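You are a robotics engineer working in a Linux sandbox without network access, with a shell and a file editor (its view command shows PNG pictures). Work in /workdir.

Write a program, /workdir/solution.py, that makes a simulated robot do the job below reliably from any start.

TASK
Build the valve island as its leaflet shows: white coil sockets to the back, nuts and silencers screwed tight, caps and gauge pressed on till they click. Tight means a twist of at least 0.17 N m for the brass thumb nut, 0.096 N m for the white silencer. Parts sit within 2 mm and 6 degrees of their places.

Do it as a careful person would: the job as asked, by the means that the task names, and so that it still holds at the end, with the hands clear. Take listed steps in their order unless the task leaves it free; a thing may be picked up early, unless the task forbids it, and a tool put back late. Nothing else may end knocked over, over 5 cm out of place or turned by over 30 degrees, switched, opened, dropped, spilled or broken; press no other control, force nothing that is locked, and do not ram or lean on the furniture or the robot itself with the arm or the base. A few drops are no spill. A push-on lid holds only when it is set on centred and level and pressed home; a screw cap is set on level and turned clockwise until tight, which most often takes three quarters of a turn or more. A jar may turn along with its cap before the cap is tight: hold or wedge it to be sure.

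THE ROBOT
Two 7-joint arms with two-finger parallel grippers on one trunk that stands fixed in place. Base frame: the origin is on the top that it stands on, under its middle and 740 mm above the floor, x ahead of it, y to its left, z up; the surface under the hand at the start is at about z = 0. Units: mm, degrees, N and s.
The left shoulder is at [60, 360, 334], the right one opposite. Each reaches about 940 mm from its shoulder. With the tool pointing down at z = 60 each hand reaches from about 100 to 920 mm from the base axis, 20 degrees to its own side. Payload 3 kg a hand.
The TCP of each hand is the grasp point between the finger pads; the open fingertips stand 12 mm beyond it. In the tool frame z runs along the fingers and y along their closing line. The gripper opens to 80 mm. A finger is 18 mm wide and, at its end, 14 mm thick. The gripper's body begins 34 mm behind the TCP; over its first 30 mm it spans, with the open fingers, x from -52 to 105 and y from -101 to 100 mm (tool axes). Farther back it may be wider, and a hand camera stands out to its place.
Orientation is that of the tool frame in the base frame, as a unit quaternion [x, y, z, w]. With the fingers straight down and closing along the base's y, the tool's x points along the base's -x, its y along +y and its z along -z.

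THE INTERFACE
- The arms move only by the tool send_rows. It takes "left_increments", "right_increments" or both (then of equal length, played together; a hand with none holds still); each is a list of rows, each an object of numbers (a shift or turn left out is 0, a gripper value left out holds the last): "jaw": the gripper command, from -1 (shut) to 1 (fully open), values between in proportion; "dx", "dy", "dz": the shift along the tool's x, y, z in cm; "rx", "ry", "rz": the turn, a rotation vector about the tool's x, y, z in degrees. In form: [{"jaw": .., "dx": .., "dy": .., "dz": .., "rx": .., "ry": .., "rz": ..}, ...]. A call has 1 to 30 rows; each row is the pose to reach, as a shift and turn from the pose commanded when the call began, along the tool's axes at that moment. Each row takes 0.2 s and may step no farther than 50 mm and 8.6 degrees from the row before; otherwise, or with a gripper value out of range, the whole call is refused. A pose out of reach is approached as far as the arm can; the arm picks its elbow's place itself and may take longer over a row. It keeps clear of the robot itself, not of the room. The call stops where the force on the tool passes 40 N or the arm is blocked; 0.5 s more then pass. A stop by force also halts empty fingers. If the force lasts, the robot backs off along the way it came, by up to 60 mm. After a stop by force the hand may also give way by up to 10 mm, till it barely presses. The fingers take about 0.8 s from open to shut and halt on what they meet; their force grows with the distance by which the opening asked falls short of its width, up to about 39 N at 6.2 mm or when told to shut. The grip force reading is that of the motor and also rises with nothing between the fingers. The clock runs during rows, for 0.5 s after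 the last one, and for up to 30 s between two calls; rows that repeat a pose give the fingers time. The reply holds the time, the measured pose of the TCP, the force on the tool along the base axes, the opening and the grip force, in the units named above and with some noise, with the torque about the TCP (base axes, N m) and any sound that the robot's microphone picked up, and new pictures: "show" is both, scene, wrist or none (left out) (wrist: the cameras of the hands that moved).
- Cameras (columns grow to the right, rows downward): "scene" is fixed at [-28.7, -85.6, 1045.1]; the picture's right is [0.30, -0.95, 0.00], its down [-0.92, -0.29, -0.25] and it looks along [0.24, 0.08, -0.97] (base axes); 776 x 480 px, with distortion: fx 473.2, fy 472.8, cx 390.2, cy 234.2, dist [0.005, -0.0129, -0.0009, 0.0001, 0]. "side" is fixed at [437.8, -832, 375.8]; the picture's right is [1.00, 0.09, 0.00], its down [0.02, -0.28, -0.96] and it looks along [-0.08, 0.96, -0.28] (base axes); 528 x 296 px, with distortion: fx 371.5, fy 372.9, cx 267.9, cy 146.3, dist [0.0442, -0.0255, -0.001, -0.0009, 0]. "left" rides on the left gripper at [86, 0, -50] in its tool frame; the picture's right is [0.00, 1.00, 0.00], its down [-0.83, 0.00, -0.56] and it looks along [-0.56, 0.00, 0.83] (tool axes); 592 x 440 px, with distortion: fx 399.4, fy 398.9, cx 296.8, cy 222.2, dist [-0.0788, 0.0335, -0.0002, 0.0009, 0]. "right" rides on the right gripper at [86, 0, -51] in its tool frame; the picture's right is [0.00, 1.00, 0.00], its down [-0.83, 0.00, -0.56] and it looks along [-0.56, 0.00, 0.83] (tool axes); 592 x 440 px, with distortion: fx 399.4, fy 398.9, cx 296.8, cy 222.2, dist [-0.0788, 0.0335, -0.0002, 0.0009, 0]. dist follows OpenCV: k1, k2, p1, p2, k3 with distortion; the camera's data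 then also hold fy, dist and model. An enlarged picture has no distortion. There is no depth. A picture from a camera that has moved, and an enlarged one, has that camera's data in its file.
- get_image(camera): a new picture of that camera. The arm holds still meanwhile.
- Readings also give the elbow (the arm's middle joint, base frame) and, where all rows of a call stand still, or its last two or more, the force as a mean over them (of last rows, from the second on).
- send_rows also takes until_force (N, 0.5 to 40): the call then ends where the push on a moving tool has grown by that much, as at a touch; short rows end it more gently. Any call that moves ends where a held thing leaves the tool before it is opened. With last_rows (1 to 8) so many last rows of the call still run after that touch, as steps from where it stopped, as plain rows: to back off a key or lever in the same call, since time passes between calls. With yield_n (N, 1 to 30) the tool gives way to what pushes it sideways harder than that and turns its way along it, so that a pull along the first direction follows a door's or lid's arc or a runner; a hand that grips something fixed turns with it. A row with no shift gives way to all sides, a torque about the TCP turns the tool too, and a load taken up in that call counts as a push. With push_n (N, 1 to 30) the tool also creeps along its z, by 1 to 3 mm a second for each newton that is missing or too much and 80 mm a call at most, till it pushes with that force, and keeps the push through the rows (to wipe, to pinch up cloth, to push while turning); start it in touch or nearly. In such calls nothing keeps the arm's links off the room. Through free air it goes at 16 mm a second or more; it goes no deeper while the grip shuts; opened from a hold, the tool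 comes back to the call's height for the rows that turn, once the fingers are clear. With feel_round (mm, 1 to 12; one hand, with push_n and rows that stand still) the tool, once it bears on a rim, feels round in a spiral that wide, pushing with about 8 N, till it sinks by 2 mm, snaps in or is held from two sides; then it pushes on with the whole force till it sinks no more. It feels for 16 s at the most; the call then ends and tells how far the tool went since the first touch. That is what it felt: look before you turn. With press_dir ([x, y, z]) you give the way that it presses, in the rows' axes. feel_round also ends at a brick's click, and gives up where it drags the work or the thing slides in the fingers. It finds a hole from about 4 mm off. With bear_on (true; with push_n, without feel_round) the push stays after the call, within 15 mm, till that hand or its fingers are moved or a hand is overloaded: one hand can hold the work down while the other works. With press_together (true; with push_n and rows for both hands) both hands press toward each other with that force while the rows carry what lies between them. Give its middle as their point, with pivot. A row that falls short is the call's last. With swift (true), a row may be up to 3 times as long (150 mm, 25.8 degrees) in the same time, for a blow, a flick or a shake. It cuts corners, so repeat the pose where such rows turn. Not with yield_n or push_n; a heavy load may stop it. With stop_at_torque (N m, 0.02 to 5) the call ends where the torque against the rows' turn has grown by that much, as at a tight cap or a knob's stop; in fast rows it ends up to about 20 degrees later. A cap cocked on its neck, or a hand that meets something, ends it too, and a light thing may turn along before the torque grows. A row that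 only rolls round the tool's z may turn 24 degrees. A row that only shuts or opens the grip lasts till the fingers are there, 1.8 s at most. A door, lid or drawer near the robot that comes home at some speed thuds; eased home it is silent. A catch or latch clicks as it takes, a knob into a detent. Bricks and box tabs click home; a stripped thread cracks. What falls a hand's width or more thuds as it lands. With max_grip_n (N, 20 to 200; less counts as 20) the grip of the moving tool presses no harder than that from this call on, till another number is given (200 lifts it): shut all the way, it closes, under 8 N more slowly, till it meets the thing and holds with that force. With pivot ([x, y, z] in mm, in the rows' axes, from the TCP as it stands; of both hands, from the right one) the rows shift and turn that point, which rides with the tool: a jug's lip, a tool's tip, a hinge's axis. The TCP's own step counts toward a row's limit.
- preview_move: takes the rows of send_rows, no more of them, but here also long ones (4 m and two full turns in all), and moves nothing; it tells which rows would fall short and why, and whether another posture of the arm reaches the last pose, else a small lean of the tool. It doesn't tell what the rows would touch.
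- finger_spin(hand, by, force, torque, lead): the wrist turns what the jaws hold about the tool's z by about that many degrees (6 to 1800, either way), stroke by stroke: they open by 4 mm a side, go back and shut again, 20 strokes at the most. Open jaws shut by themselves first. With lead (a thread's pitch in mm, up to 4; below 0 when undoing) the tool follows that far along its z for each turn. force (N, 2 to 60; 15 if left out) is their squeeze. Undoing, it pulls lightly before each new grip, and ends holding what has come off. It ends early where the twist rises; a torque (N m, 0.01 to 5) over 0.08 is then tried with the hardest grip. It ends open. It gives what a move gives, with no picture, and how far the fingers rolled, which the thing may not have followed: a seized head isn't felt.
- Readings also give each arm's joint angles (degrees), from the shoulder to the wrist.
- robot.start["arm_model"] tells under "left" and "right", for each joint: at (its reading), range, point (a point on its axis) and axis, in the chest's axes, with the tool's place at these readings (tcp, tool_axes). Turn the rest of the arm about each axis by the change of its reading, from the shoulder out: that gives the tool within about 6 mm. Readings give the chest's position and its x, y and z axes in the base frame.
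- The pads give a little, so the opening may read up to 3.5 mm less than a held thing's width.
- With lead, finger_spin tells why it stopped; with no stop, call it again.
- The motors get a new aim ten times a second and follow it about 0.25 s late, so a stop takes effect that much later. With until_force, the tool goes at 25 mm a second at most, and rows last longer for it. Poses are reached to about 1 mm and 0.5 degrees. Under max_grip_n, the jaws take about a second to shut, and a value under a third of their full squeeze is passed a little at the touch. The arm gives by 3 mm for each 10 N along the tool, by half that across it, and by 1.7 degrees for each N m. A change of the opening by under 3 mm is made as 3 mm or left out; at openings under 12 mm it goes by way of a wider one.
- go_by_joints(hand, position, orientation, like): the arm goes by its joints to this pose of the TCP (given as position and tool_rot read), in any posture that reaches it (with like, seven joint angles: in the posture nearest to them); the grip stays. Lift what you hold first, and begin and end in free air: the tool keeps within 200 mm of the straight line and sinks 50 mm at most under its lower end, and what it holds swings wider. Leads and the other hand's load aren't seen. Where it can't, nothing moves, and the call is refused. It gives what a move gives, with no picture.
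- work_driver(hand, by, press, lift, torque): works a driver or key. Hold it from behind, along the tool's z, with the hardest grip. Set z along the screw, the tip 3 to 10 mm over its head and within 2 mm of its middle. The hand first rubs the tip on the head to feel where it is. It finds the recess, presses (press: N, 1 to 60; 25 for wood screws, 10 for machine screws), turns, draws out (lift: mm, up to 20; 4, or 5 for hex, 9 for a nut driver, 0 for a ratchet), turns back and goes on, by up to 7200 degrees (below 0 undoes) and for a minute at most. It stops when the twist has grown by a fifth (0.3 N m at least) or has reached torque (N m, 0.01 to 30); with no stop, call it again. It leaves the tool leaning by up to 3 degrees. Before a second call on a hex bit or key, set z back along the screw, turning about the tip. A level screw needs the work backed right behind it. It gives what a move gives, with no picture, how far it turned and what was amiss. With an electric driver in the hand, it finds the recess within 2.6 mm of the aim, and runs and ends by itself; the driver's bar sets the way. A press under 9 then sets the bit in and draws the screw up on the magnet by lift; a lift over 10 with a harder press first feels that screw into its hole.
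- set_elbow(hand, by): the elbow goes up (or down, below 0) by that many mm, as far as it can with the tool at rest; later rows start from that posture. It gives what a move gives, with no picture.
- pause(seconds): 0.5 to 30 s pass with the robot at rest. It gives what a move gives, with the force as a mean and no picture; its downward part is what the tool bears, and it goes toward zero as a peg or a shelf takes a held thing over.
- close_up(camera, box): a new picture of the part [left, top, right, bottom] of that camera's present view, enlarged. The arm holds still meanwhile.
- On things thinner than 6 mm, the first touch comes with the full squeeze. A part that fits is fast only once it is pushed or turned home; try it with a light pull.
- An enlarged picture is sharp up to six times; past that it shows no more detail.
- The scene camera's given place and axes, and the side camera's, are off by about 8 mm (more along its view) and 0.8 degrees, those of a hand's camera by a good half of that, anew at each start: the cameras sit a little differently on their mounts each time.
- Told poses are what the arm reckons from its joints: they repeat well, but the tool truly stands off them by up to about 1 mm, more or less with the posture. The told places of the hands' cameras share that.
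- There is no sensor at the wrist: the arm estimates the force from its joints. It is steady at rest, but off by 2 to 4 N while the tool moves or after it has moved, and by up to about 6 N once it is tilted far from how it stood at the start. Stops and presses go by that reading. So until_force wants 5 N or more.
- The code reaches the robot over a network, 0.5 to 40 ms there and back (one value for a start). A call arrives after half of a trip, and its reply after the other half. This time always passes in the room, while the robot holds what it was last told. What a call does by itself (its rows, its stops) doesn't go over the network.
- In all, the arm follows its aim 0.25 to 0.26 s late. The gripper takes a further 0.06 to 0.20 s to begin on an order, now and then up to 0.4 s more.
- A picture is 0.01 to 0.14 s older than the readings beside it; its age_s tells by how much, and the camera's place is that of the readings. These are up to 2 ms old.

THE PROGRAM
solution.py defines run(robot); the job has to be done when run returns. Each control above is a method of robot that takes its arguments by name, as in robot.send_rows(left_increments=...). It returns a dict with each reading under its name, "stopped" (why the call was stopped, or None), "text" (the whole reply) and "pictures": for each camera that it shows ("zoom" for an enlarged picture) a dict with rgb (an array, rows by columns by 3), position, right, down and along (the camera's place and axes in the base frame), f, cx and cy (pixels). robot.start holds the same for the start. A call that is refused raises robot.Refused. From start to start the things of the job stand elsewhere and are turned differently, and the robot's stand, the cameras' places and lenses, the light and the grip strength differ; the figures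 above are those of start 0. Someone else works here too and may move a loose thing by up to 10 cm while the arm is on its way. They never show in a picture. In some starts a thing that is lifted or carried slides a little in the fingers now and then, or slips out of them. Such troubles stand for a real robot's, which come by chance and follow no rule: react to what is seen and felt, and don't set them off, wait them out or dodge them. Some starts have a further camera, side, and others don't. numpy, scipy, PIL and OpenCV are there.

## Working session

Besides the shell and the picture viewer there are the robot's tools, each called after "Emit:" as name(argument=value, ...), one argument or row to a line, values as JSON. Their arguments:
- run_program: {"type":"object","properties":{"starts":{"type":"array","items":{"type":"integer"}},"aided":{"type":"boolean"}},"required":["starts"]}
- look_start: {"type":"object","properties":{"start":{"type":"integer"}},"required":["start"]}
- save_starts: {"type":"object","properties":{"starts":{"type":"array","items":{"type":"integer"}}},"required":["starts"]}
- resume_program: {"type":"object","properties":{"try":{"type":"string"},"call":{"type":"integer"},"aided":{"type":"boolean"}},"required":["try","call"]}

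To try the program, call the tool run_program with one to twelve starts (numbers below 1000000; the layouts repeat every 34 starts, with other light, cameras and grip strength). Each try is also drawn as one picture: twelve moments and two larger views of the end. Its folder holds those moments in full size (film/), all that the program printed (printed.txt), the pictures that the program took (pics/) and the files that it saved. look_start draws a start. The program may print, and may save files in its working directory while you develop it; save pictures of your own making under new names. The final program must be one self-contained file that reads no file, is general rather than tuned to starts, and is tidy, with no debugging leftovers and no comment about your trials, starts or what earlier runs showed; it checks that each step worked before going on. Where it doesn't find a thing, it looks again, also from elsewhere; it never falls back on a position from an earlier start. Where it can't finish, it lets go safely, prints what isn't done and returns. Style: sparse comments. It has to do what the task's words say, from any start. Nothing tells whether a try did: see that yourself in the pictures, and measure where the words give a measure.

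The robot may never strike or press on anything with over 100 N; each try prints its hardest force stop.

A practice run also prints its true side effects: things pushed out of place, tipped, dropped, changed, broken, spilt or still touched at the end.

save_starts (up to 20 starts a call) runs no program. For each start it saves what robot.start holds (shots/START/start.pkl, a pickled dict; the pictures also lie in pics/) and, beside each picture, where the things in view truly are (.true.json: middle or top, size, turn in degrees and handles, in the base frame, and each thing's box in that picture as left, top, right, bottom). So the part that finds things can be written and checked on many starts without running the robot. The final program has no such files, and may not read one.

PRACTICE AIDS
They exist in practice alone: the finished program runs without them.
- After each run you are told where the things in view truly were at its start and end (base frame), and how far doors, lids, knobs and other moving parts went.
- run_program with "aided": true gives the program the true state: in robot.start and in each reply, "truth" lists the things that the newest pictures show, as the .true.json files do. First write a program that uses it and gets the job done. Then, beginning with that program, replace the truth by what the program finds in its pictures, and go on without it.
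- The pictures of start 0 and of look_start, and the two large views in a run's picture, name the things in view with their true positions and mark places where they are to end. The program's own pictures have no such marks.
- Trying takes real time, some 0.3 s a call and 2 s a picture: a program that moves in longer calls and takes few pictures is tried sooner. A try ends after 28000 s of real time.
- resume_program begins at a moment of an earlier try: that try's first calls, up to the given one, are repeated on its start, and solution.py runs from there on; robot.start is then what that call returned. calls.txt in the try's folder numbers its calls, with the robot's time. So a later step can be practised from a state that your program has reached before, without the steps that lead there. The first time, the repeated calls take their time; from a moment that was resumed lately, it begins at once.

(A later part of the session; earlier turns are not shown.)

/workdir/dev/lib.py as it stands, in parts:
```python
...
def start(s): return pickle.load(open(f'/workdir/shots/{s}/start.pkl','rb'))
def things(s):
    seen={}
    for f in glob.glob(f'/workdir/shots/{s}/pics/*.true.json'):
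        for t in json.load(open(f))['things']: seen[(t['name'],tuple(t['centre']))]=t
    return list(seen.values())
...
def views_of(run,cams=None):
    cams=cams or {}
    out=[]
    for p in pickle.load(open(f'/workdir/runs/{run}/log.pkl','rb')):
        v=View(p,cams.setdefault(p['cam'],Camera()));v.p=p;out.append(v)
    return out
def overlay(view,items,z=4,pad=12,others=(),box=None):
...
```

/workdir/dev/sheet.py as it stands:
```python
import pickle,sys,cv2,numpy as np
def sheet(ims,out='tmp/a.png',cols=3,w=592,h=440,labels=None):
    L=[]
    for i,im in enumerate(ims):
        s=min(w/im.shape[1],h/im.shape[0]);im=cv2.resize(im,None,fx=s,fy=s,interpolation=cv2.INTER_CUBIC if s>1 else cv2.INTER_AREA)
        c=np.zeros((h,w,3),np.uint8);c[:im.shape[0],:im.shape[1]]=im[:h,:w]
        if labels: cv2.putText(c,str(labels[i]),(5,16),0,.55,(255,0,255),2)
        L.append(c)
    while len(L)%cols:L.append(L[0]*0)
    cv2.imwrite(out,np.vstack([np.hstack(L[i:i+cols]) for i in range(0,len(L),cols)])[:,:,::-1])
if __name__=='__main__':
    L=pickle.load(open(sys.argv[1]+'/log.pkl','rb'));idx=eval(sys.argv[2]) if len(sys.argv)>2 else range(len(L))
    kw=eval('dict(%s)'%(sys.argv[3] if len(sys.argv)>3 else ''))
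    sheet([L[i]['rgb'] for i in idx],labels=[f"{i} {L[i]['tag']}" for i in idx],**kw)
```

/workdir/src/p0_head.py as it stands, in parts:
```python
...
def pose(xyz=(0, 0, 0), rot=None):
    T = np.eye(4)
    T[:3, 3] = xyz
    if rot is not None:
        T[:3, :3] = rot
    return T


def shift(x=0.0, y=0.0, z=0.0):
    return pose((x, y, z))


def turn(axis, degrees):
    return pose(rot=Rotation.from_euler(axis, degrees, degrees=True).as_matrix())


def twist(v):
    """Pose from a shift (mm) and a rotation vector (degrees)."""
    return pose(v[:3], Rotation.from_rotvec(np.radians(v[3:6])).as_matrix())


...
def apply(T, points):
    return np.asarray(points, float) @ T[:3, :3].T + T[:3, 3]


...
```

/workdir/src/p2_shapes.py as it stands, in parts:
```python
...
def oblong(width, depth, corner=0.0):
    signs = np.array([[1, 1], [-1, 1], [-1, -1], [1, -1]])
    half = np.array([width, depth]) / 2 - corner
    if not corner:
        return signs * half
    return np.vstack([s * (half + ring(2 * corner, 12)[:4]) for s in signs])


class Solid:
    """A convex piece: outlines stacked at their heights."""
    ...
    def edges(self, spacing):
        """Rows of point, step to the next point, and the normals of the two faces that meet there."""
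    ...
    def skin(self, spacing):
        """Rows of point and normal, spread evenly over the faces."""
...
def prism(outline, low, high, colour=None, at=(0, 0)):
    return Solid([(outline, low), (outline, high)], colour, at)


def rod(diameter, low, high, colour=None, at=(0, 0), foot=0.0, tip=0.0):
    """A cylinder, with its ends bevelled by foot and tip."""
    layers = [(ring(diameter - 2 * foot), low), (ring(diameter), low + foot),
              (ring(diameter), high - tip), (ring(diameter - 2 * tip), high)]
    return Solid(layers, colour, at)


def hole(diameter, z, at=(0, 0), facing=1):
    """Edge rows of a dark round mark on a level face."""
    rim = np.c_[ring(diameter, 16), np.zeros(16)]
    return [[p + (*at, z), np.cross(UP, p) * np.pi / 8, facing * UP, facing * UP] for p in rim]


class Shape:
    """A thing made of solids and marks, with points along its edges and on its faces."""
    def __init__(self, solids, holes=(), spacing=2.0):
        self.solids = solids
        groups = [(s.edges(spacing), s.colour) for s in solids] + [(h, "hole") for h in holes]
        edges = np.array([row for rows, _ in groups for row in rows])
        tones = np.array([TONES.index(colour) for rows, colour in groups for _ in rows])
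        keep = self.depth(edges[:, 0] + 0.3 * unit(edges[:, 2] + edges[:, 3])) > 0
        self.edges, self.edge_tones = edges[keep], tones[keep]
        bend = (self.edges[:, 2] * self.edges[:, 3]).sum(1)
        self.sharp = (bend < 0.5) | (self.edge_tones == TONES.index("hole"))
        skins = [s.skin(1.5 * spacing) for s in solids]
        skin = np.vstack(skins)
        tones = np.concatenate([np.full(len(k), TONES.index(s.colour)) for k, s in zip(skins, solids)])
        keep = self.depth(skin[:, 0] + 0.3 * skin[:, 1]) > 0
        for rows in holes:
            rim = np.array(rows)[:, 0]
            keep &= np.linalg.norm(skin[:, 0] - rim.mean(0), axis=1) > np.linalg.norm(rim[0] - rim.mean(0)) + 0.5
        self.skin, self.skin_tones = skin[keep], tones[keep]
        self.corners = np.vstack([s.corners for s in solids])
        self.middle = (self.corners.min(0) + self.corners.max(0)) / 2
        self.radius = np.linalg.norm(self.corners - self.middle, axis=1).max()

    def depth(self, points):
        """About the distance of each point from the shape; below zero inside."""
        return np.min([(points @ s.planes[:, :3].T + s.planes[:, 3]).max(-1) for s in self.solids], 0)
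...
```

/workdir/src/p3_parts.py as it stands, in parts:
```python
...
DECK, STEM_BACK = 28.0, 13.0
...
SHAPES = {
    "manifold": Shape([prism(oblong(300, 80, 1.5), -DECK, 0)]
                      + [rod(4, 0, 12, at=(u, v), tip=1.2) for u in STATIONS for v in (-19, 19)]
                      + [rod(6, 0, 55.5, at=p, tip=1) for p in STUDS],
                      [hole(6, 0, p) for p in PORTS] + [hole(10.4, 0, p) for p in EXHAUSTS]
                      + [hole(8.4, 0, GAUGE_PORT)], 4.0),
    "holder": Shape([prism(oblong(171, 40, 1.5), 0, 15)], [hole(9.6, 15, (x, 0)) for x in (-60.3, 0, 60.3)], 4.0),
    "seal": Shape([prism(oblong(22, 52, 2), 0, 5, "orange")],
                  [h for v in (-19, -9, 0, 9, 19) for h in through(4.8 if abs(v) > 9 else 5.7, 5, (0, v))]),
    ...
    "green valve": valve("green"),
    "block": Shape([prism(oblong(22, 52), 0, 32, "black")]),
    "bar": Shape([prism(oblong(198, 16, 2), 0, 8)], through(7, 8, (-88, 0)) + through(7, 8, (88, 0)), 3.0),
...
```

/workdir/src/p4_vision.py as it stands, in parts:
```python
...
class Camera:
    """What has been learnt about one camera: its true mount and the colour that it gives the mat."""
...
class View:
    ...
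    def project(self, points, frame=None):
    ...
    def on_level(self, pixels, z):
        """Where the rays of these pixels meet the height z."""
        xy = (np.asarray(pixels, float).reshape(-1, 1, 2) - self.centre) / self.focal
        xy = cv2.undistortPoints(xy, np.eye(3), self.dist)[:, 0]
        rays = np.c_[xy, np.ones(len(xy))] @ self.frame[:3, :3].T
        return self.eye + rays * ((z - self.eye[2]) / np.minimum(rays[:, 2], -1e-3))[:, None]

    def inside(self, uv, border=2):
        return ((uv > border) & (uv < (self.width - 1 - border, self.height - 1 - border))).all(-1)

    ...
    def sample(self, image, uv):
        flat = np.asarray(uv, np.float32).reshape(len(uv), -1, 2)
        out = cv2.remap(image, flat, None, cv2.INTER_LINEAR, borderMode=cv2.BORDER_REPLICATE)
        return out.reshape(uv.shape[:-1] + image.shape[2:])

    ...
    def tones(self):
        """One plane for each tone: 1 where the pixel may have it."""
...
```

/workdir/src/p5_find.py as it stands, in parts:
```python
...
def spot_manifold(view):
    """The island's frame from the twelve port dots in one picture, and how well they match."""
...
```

View /workdir/tmp/a.png

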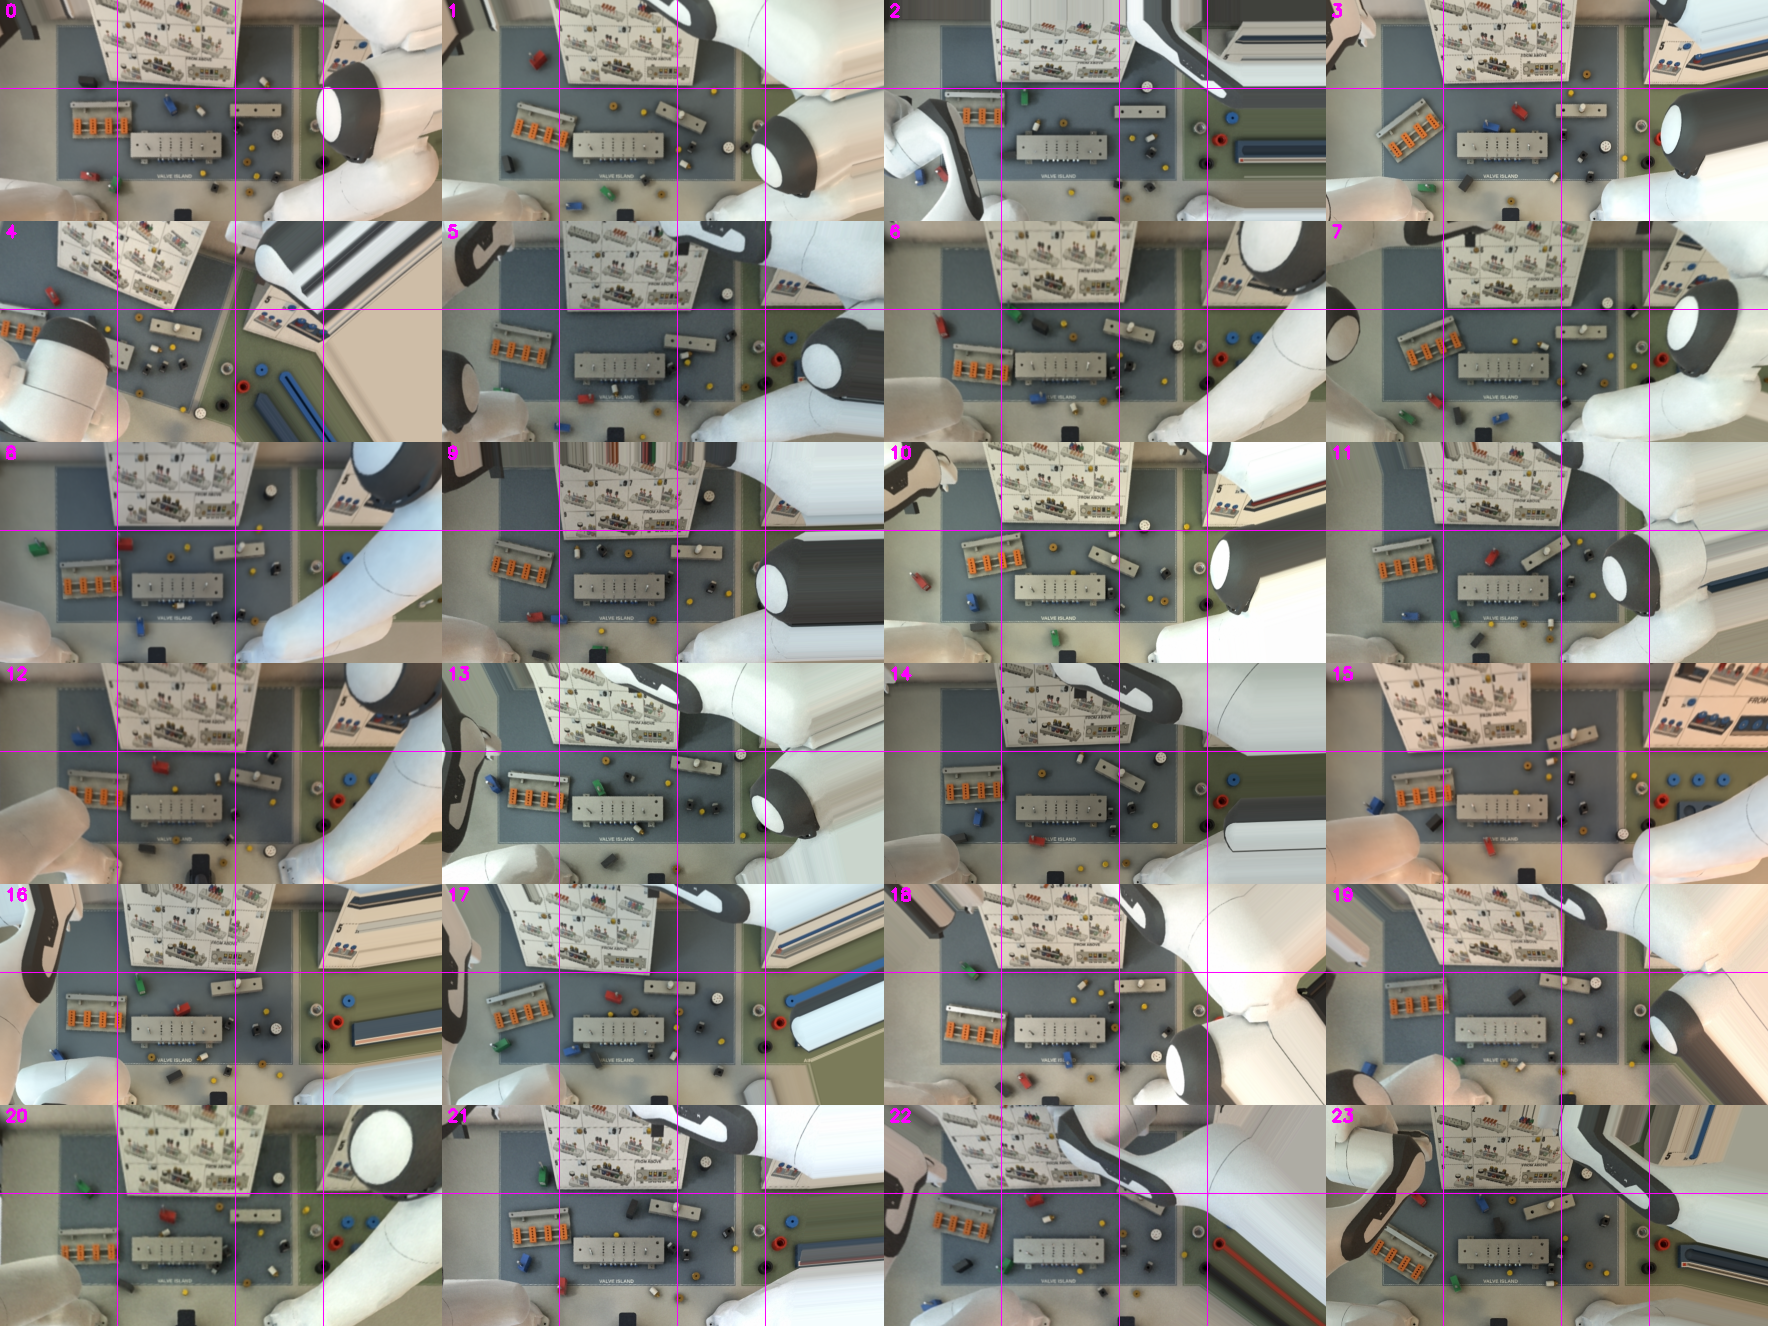

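```bash
cd /workdir/dev; cat > dims3.py <<'E'
from lib import *
cam=Camera();cam.fix=twist(np.array([-2.9,-8.9,-7.6,-.62,.5,.45]))
B=views_of('005_start10',{'right':cam});P=start(10)['pictures']
M=shift(293,29.6,28.7)@turn('z',-90.15)
def cal(v):
    sc,T=spot_manifold(v);T=fit([v],SHAPES['manifold'],T,free=(9,9,9,1,1,5));v.camera.fix=inv(v.told)@M@inv(T)@v.told;return v
sv=cal(View(P['scene'],Camera()));rv=View(P['right'],cam);side=View(P['side'],Camera());lv=View(P['left'],Camera())
I=inv(M@shift(z=-28))
print('corners',apply(I,sv.on_level([[326,147],[536,208],[674,250]],1)))
def wedge(w,run,rise,base): return Shape([Solid([(np.array([[-w/2,0],[w/2,0],[-w/2,base],[w/2,base]]),0),(np.array([[-w/2,run],[w/2,run]]),rise)])],(),8)
def tool(v,h='right'):
    r=v.p['read'];return pose(r[h+'_position'],Rotation.from_quat(r[h+'_tool_rot']).as_matrix())
a,b=sv.on_level([[326,147],[536,208]],1);w=np.linalg.norm(a-b)
L=shift(*(a+b)/2)@turn('z',np.degrees(np.arctan2(*(b-a)[1::-1])))
for z in(150,200,250): print(z,apply(inv(L),sv.on_level([[591,58]],z)),w/2)
W=wedge(w,200,240,215)
F=Shape([Solid([(oblong(18,14)+(0,7),12),(oblong(18,15)+(0,7.5),-8)]),Solid([(oblong(18,15)+(0,7.5),-8),(oblong(21,27)+(0,13.5),-34)])])
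def fing(v):
    T=tool(v);o=v.p['read']['right_opening']/2
    return [(F,T@shift(y=o)),(F,T@turn('z',180)@shift(y=o))]
print(apply(inv(shift(395,174,0)@turn('z',-80)),B[0].on_level([[37,230],[411,230]],5)))
out=[overlay(v,[(W,L)],2,box=(0,0,v.width,v.height)) for v in(sv,rv,side)]+[overlay(B[i],fing(B[i]),3,box=(0,300,592,440)) for i in(1,3,5)]
sheet(out,'/workdir/tmp/a.png',2,900,500)
s22=views_of('005_start22');t=[x for x in things(22) if 'seal' in x['name']];print([x['centre'] for x in t],t[0]['yaw'])
v=s22[2];c=v.on_level(np.array([[541,908-660],[762,957-660],[734,1093-660],[505,1047-660]])/1.5,5);e=v.on_level(np.array([[557,955-660],[737,997-660]])/1.5,19)
R=shift(*e.mean(0))@turn('z',np.degrees(np.arctan2(*(e[0]-e[1])[1::-1])));print(apply(inv(R),c))
E
python3 dims3.py
```

```text
corners [[-197.19  227.97    0.3 ]
 [ 221.83  221.      0.3 ]
 [ 481.26  212.78    0.3 ]]
150 [[220.64 243.04 149.  ]] 209.54110790580188
200 [[214.55 202.33 199.  ]] 209.54110790580188
250 [[208.46 161.63 249.  ]] 209.54110790580188
[[ 22.26  88.57   5.  ]
 [ 21.8  -34.62   5.  ]]
[[398.0, 640.0, 17.0], [387.0, 589.0, 17.0], [375.0, 539.0, 17.0], [363.0, 488.0, 17.0]] -103.0
[[ 100.18  -34.55  -14.  ]
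 [ -98.34  -37.79  -14.  ]
 [-112.33   85.93  -14.  ]
 [ 100.82   89.55  -14.  ]]
```

View /workdir/tmp/a.png

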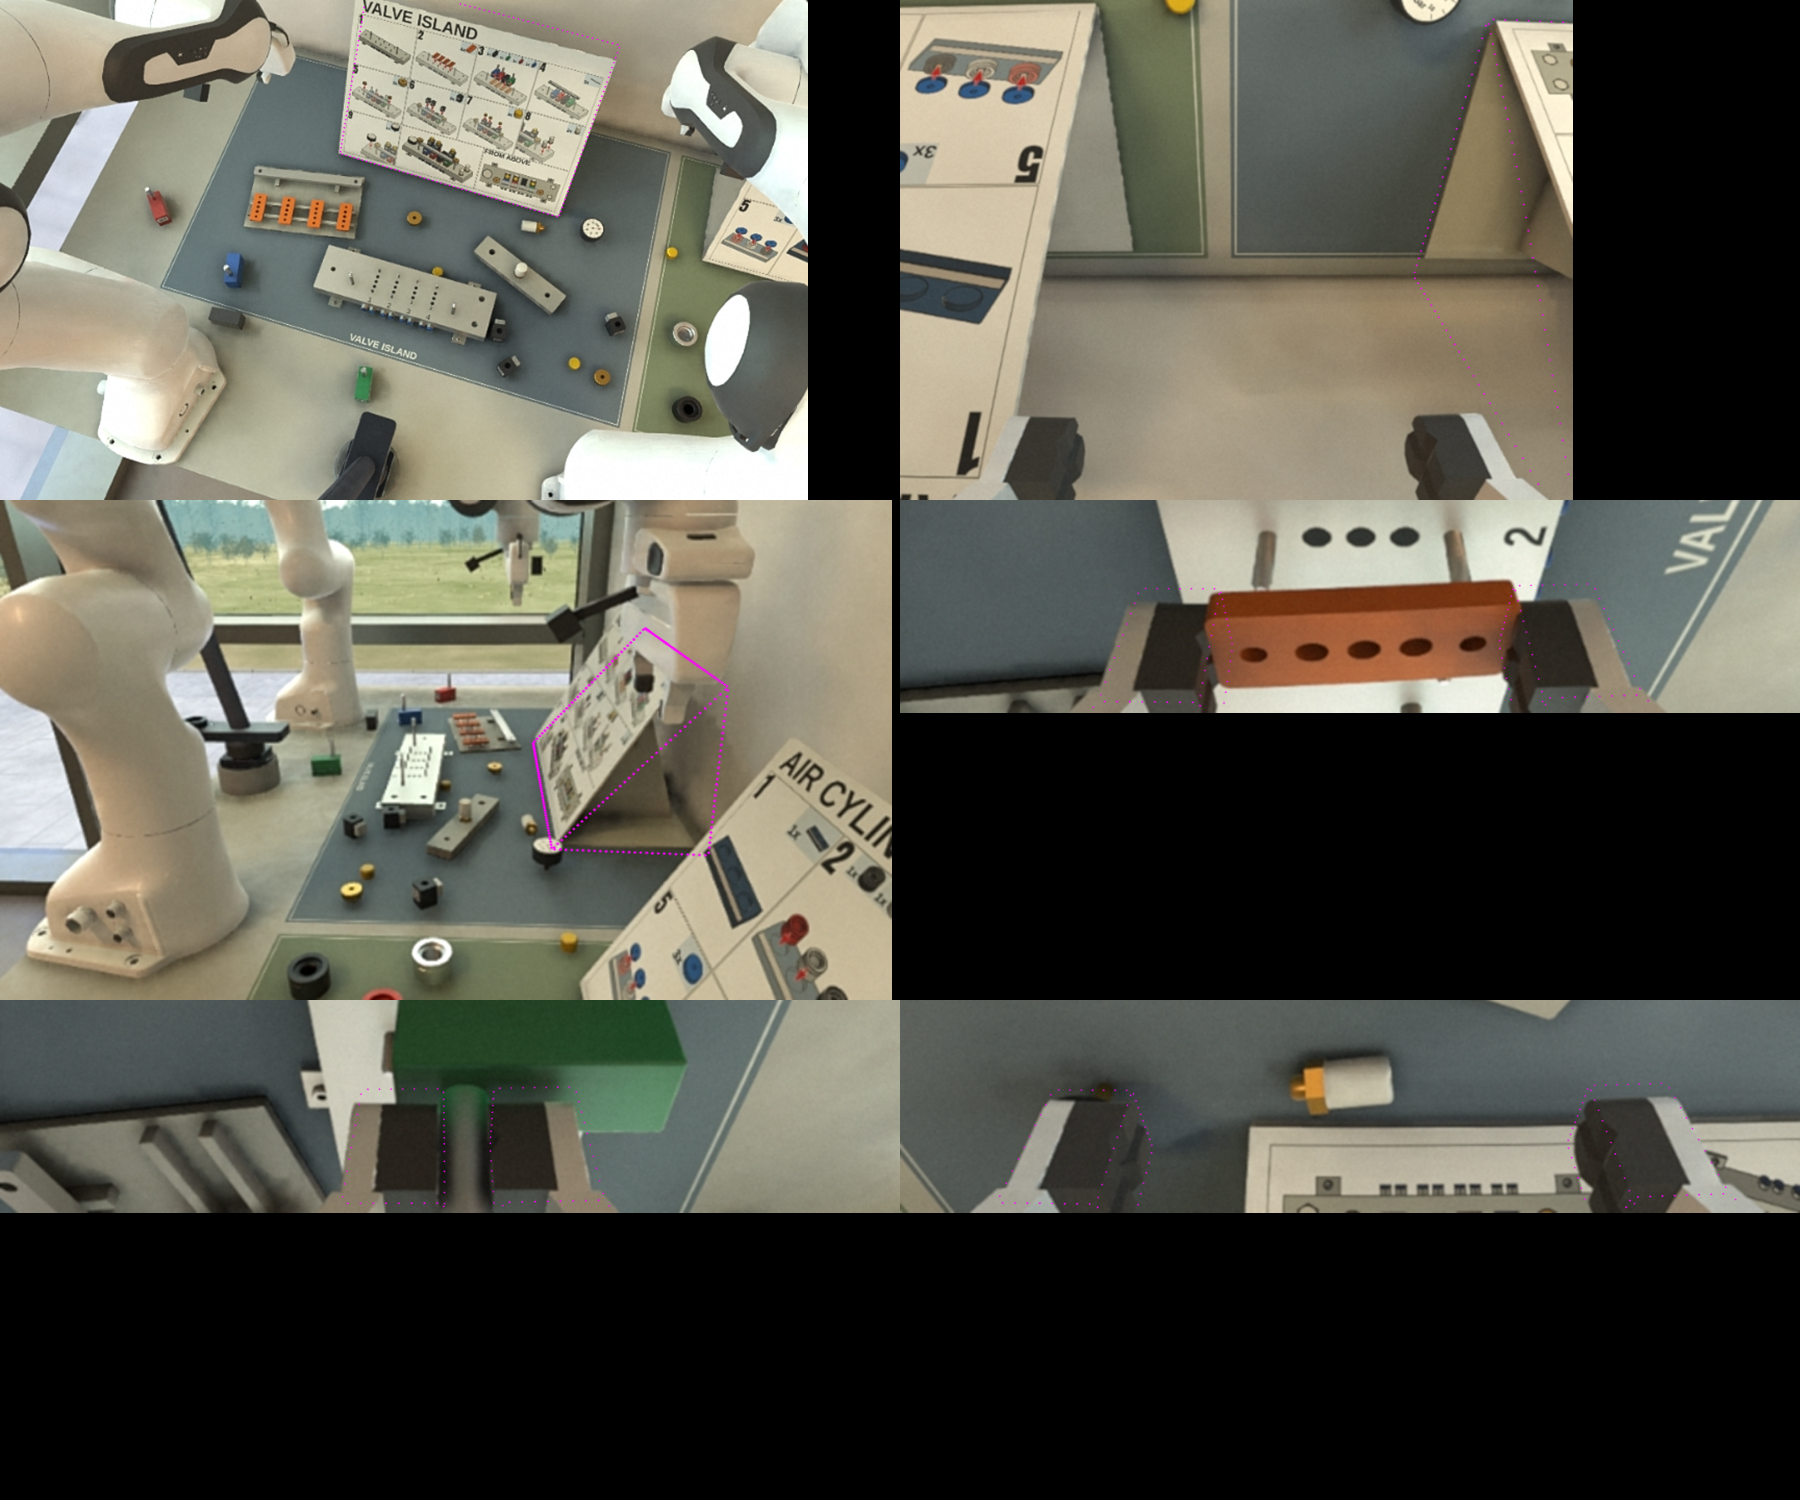

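```bash
cd /workdir/dev; python3 - <<'E'
from lib import *
out=[]
for s in range(34):
    d=start(s)
    if 'side' not in d['pictures']: continue
    v=View(d['pictures']['side'],Camera())
    for h in HANDS:
        T=pose(d[h+'_position'],Rotation.from_quat(d[h+'_tool_rot']).as_matrix())
        u=v.project(apply(T,[[0,0,-50]]))[0];r=int(130*372/np.linalg.norm(T[:3,3]-v.eye))
        if v.inside(u[None],15)[0] and len(out)<18:
            im=cv2.getRectSubPix(v.rgb,(2*r,2*r),tuple(map(float,u)));out.append((im,f'{s}{h}'))
sheet([o[0] for o in out],'/workdir/tmp/a.png',6,300,300,labels=[o[1] for o in out])
E
```

```text
(no output)
```

View /workdir/tmp/a.png

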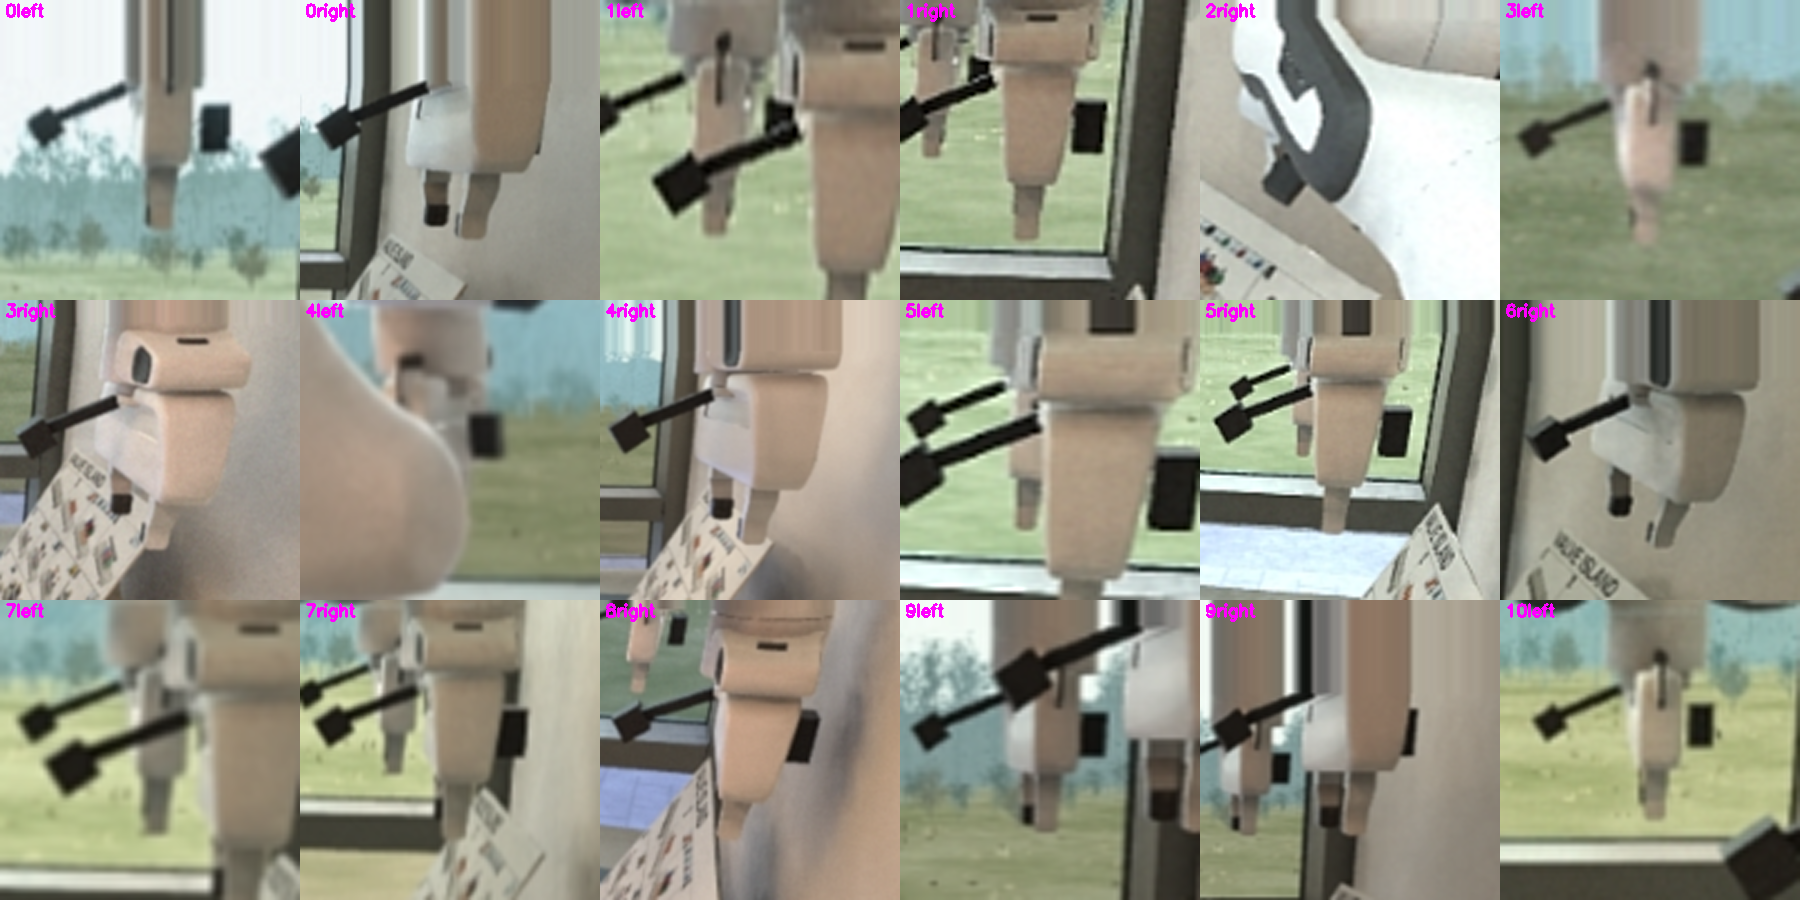

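```bash
cd /workdir
python3 - <<'E'
import re
p='/workdir/src/p2_shapes.py';s=open(p).read()
s=s.replace('''        self.radius = np.linalg.norm(self.corners - self.middle, axis=1).max()
''','''        self.radius = np.linalg.norm(self.corners - self.middle, axis=1).max()
        points = np.vstack([self.corners, self.edges[:, 0], self.skin[:, 0]])
        self.cloud = points[np.unique(np.floor(points / 3), axis=0, return_index=True)[1]]
''')
open(p,'w').write(s)
p='/workdir/src/p3_parts.py';s=open(p).read()
s=s.replace('''    "block": Shape([prism(oblong(22, 52), 0, 32, "black")]),''','''    "block": Shape([prism(oblong(22, 52), 0, 32, "black")], [hole(4.8, 0, (0, v), -1) for v in (-19, 19)]),''')
s=s.replace('''    "seal": Shape(''','''    "fittings": Shape([prism(oblong(134, 13), -22, -6, at=(0, -46))]
                      + [prism(oblong(20, 116), -DECK, -21, at=(u, 0)) for u in (-110, 110)], (), 3.0),
    "rack": Shape([prism(oblong(208, 126), 0, 5, at=(0, 27)), prism(oblong(186, 30), 5, 13)], (), 4.0),
    "leaflet": Shape([Solid([(oblong(420, 195) + (0, 97.5), 0), (oblong(420, 4) + (0, 150.5), 257)])], (), 8.0),
    "stranger": Shape([rod(44, 0, 28)], (), 3.0),
    "finger": Shape([prism(oblong(18, 16), -8, 11, at=(0, 7)),
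                     Solid([(oblong(18, 16) + (0, 7), -8), (oblong(22, 29) + (0, 14), -34)])]),
    "seal": Shape(''')
s+='''
FLIP = turn("y", 180)
SIDES = [turn("y", 90), turn("y", -90)]
ENDS = [turn("x", 90), turn("x", -90)]
ROUND = 15


class Kind:
    """What the parts of one name have in common: how many there are, the tone that gives them away,
    the turn about their axis after which they look the same, and the ways they can lie when not upright."""

    def __init__(self, count, tone, period, fallen):
        self.count, self.tone, self.period, self.fallen = count, tone, period, fallen


KINDS = {
    "seal": Kind(4, "orange", 180, []),
    "blue valve": Kind(1, "blue", 360, SIDES + ENDS),
    "red valve": Kind(1, "red", 360, SIDES + ENDS),
    "green valve": Kind(1, "green", 360, SIDES + ENDS),
    "gauge": Kind(1, "black", ROUND, [FLIP, turn("y", 90), turn("y", 45)]),
    "coil": Kind(3, "black", 360, [FLIP] + SIDES + ENDS[:1]),
    "block": Kind(1, "black", 180, [FLIP, SIDES[0], ENDS[0]]),
    "silencer": Kind(2, "white", ROUND, [turn("y", 90) @ turn("z", 30), FLIP]),
    "nut": Kind(2, "brass", ROUND, [FLIP, turn("y", 90)]),
    "cap": Kind(3, "yellow", ROUND, [FLIP, turn("y", 90)]),
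    "bar": Kind(1, None, 180, []),
}


class Thing:
    def __init__(self, name, T, score=1.0):
        self.name, self.T, self.score = name, T, score
        self.shape = SHAPES[name]
        self.fitted = False

    @property
    def centre(self):
        return apply(self.T, self.shape.middle)


def posed(things):
    return [(t.shape, t.T) for t in things]


def resting(shape, T, level):
    """T, raised or lowered until the shape just touches that level."""
    return shift(z=level - apply(T, shape.corners)[:, 2].min()) @ T
'''
open(p,'w').write(s)
E
cd dev; cat > tone.py <<'E'
from lib import *
COL=np.array([[0,0,0],[0,0,0],[255,0,255],[255,255,255],[255,128,0],[255,0,0],[0,255,0],[0,0,255],[140,100,30],[255,255,0]],np.uint8)
def tonepic(v):
    im=(v.rgb*.35).astype(np.uint8)
    for i in range(2,10): im[v.tones[i]>0]=COL[i]
    return im
def learn(vs,M):
    g=np.array([[u,v,-28] for u in range(-380,380,8) for v in range(-100,160,8)],float)
    for c in {v.camera for v in vs}:
        C=[]
        for v in vs:
            if v.camera is c:
                uv=v.project(apply(M,g));C.append(np.log(v.sample(v.smooth,uv[v.inside(uv)])+8) if v.inside(uv).any() else np.zeros((0,3)))
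        C=np.vstack(C);c.mat=np.median(C,0);print(np.exp(c.mat))
if __name__=='__main__':
  Ms=pickle.load(open('/workdir/tmp/Ms.pkl','rb'));out=[]
  for s in(22,5):
    vs=views_of(f'005_start{s}')[:4];learn(vs,Ms[s])
    out+=[tonepic(v) for v in vs]
  sheet(out,'/workdir/tmp/a.png',3)
E
python3 tone.py
```

```text
[ 90.98 100.59 104.48]
[125.14 136.9  142.31]
[ 92.1  103.12 103.11]
[87.21 97.12 99.1 ]
```

View /workdir/tmp/a.png

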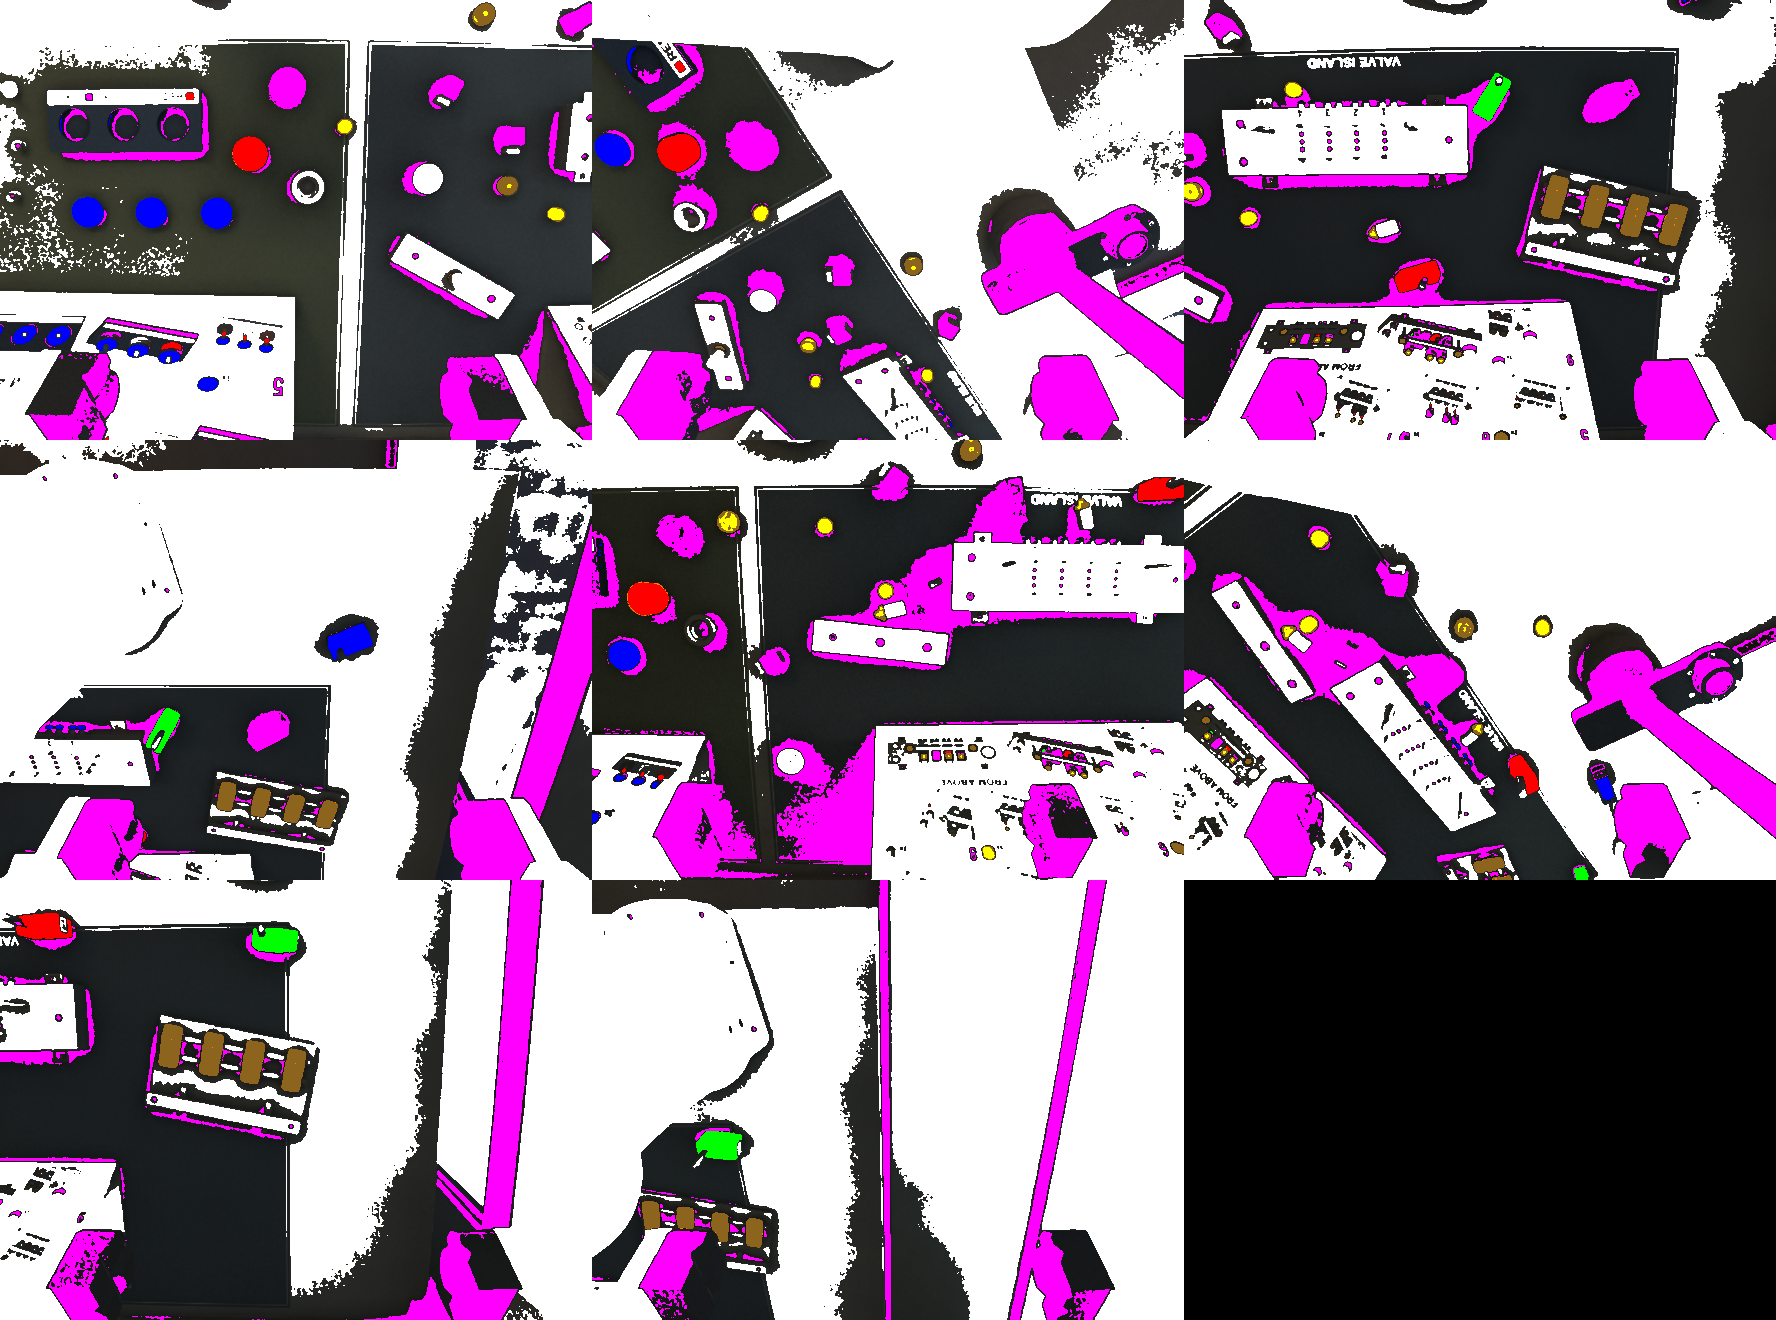

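```bash
cd /workdir/dev; cat > tone2.py <<'E'
from tone import *
Ms=pickle.load(open('/workdir/tmp/Ms.pkl','rb'));out=[]
for s,i,b in((5,0,(120,0,520,300)),(22,0,(300,0,592,220)),(22,2,(200,30,500,250))):
    vs=views_of(f'005_start{s}')[:4];learn(vs,Ms[s]);v=vs[i]
    c=lambda im:im[b[1]:b[3],b[0]:b[2]]
    log=np.log(cv2.GaussianBlur(v.smooth,(0,0),1)+8)-v.camera.mat
    g=lambda a,lo,hi:cv2.applyColorMap((np.clip((a-lo)/(hi-lo),0,1)*255).astype(np.uint8),cv2.COLORMAP_TURBO)[:,:,::-1]
    out+=[c((255*(v.rgb/255)**.6).astype(np.uint8)),c(g(log.mean(2),-1.5,.5)),c(g(log[...,0]-log[...,2],-.1,.3))]
sheet(out,'/workdir/tmp/a.png',3)
E
python3 tone2.py >/dev/null
```

```text
(no output)
```

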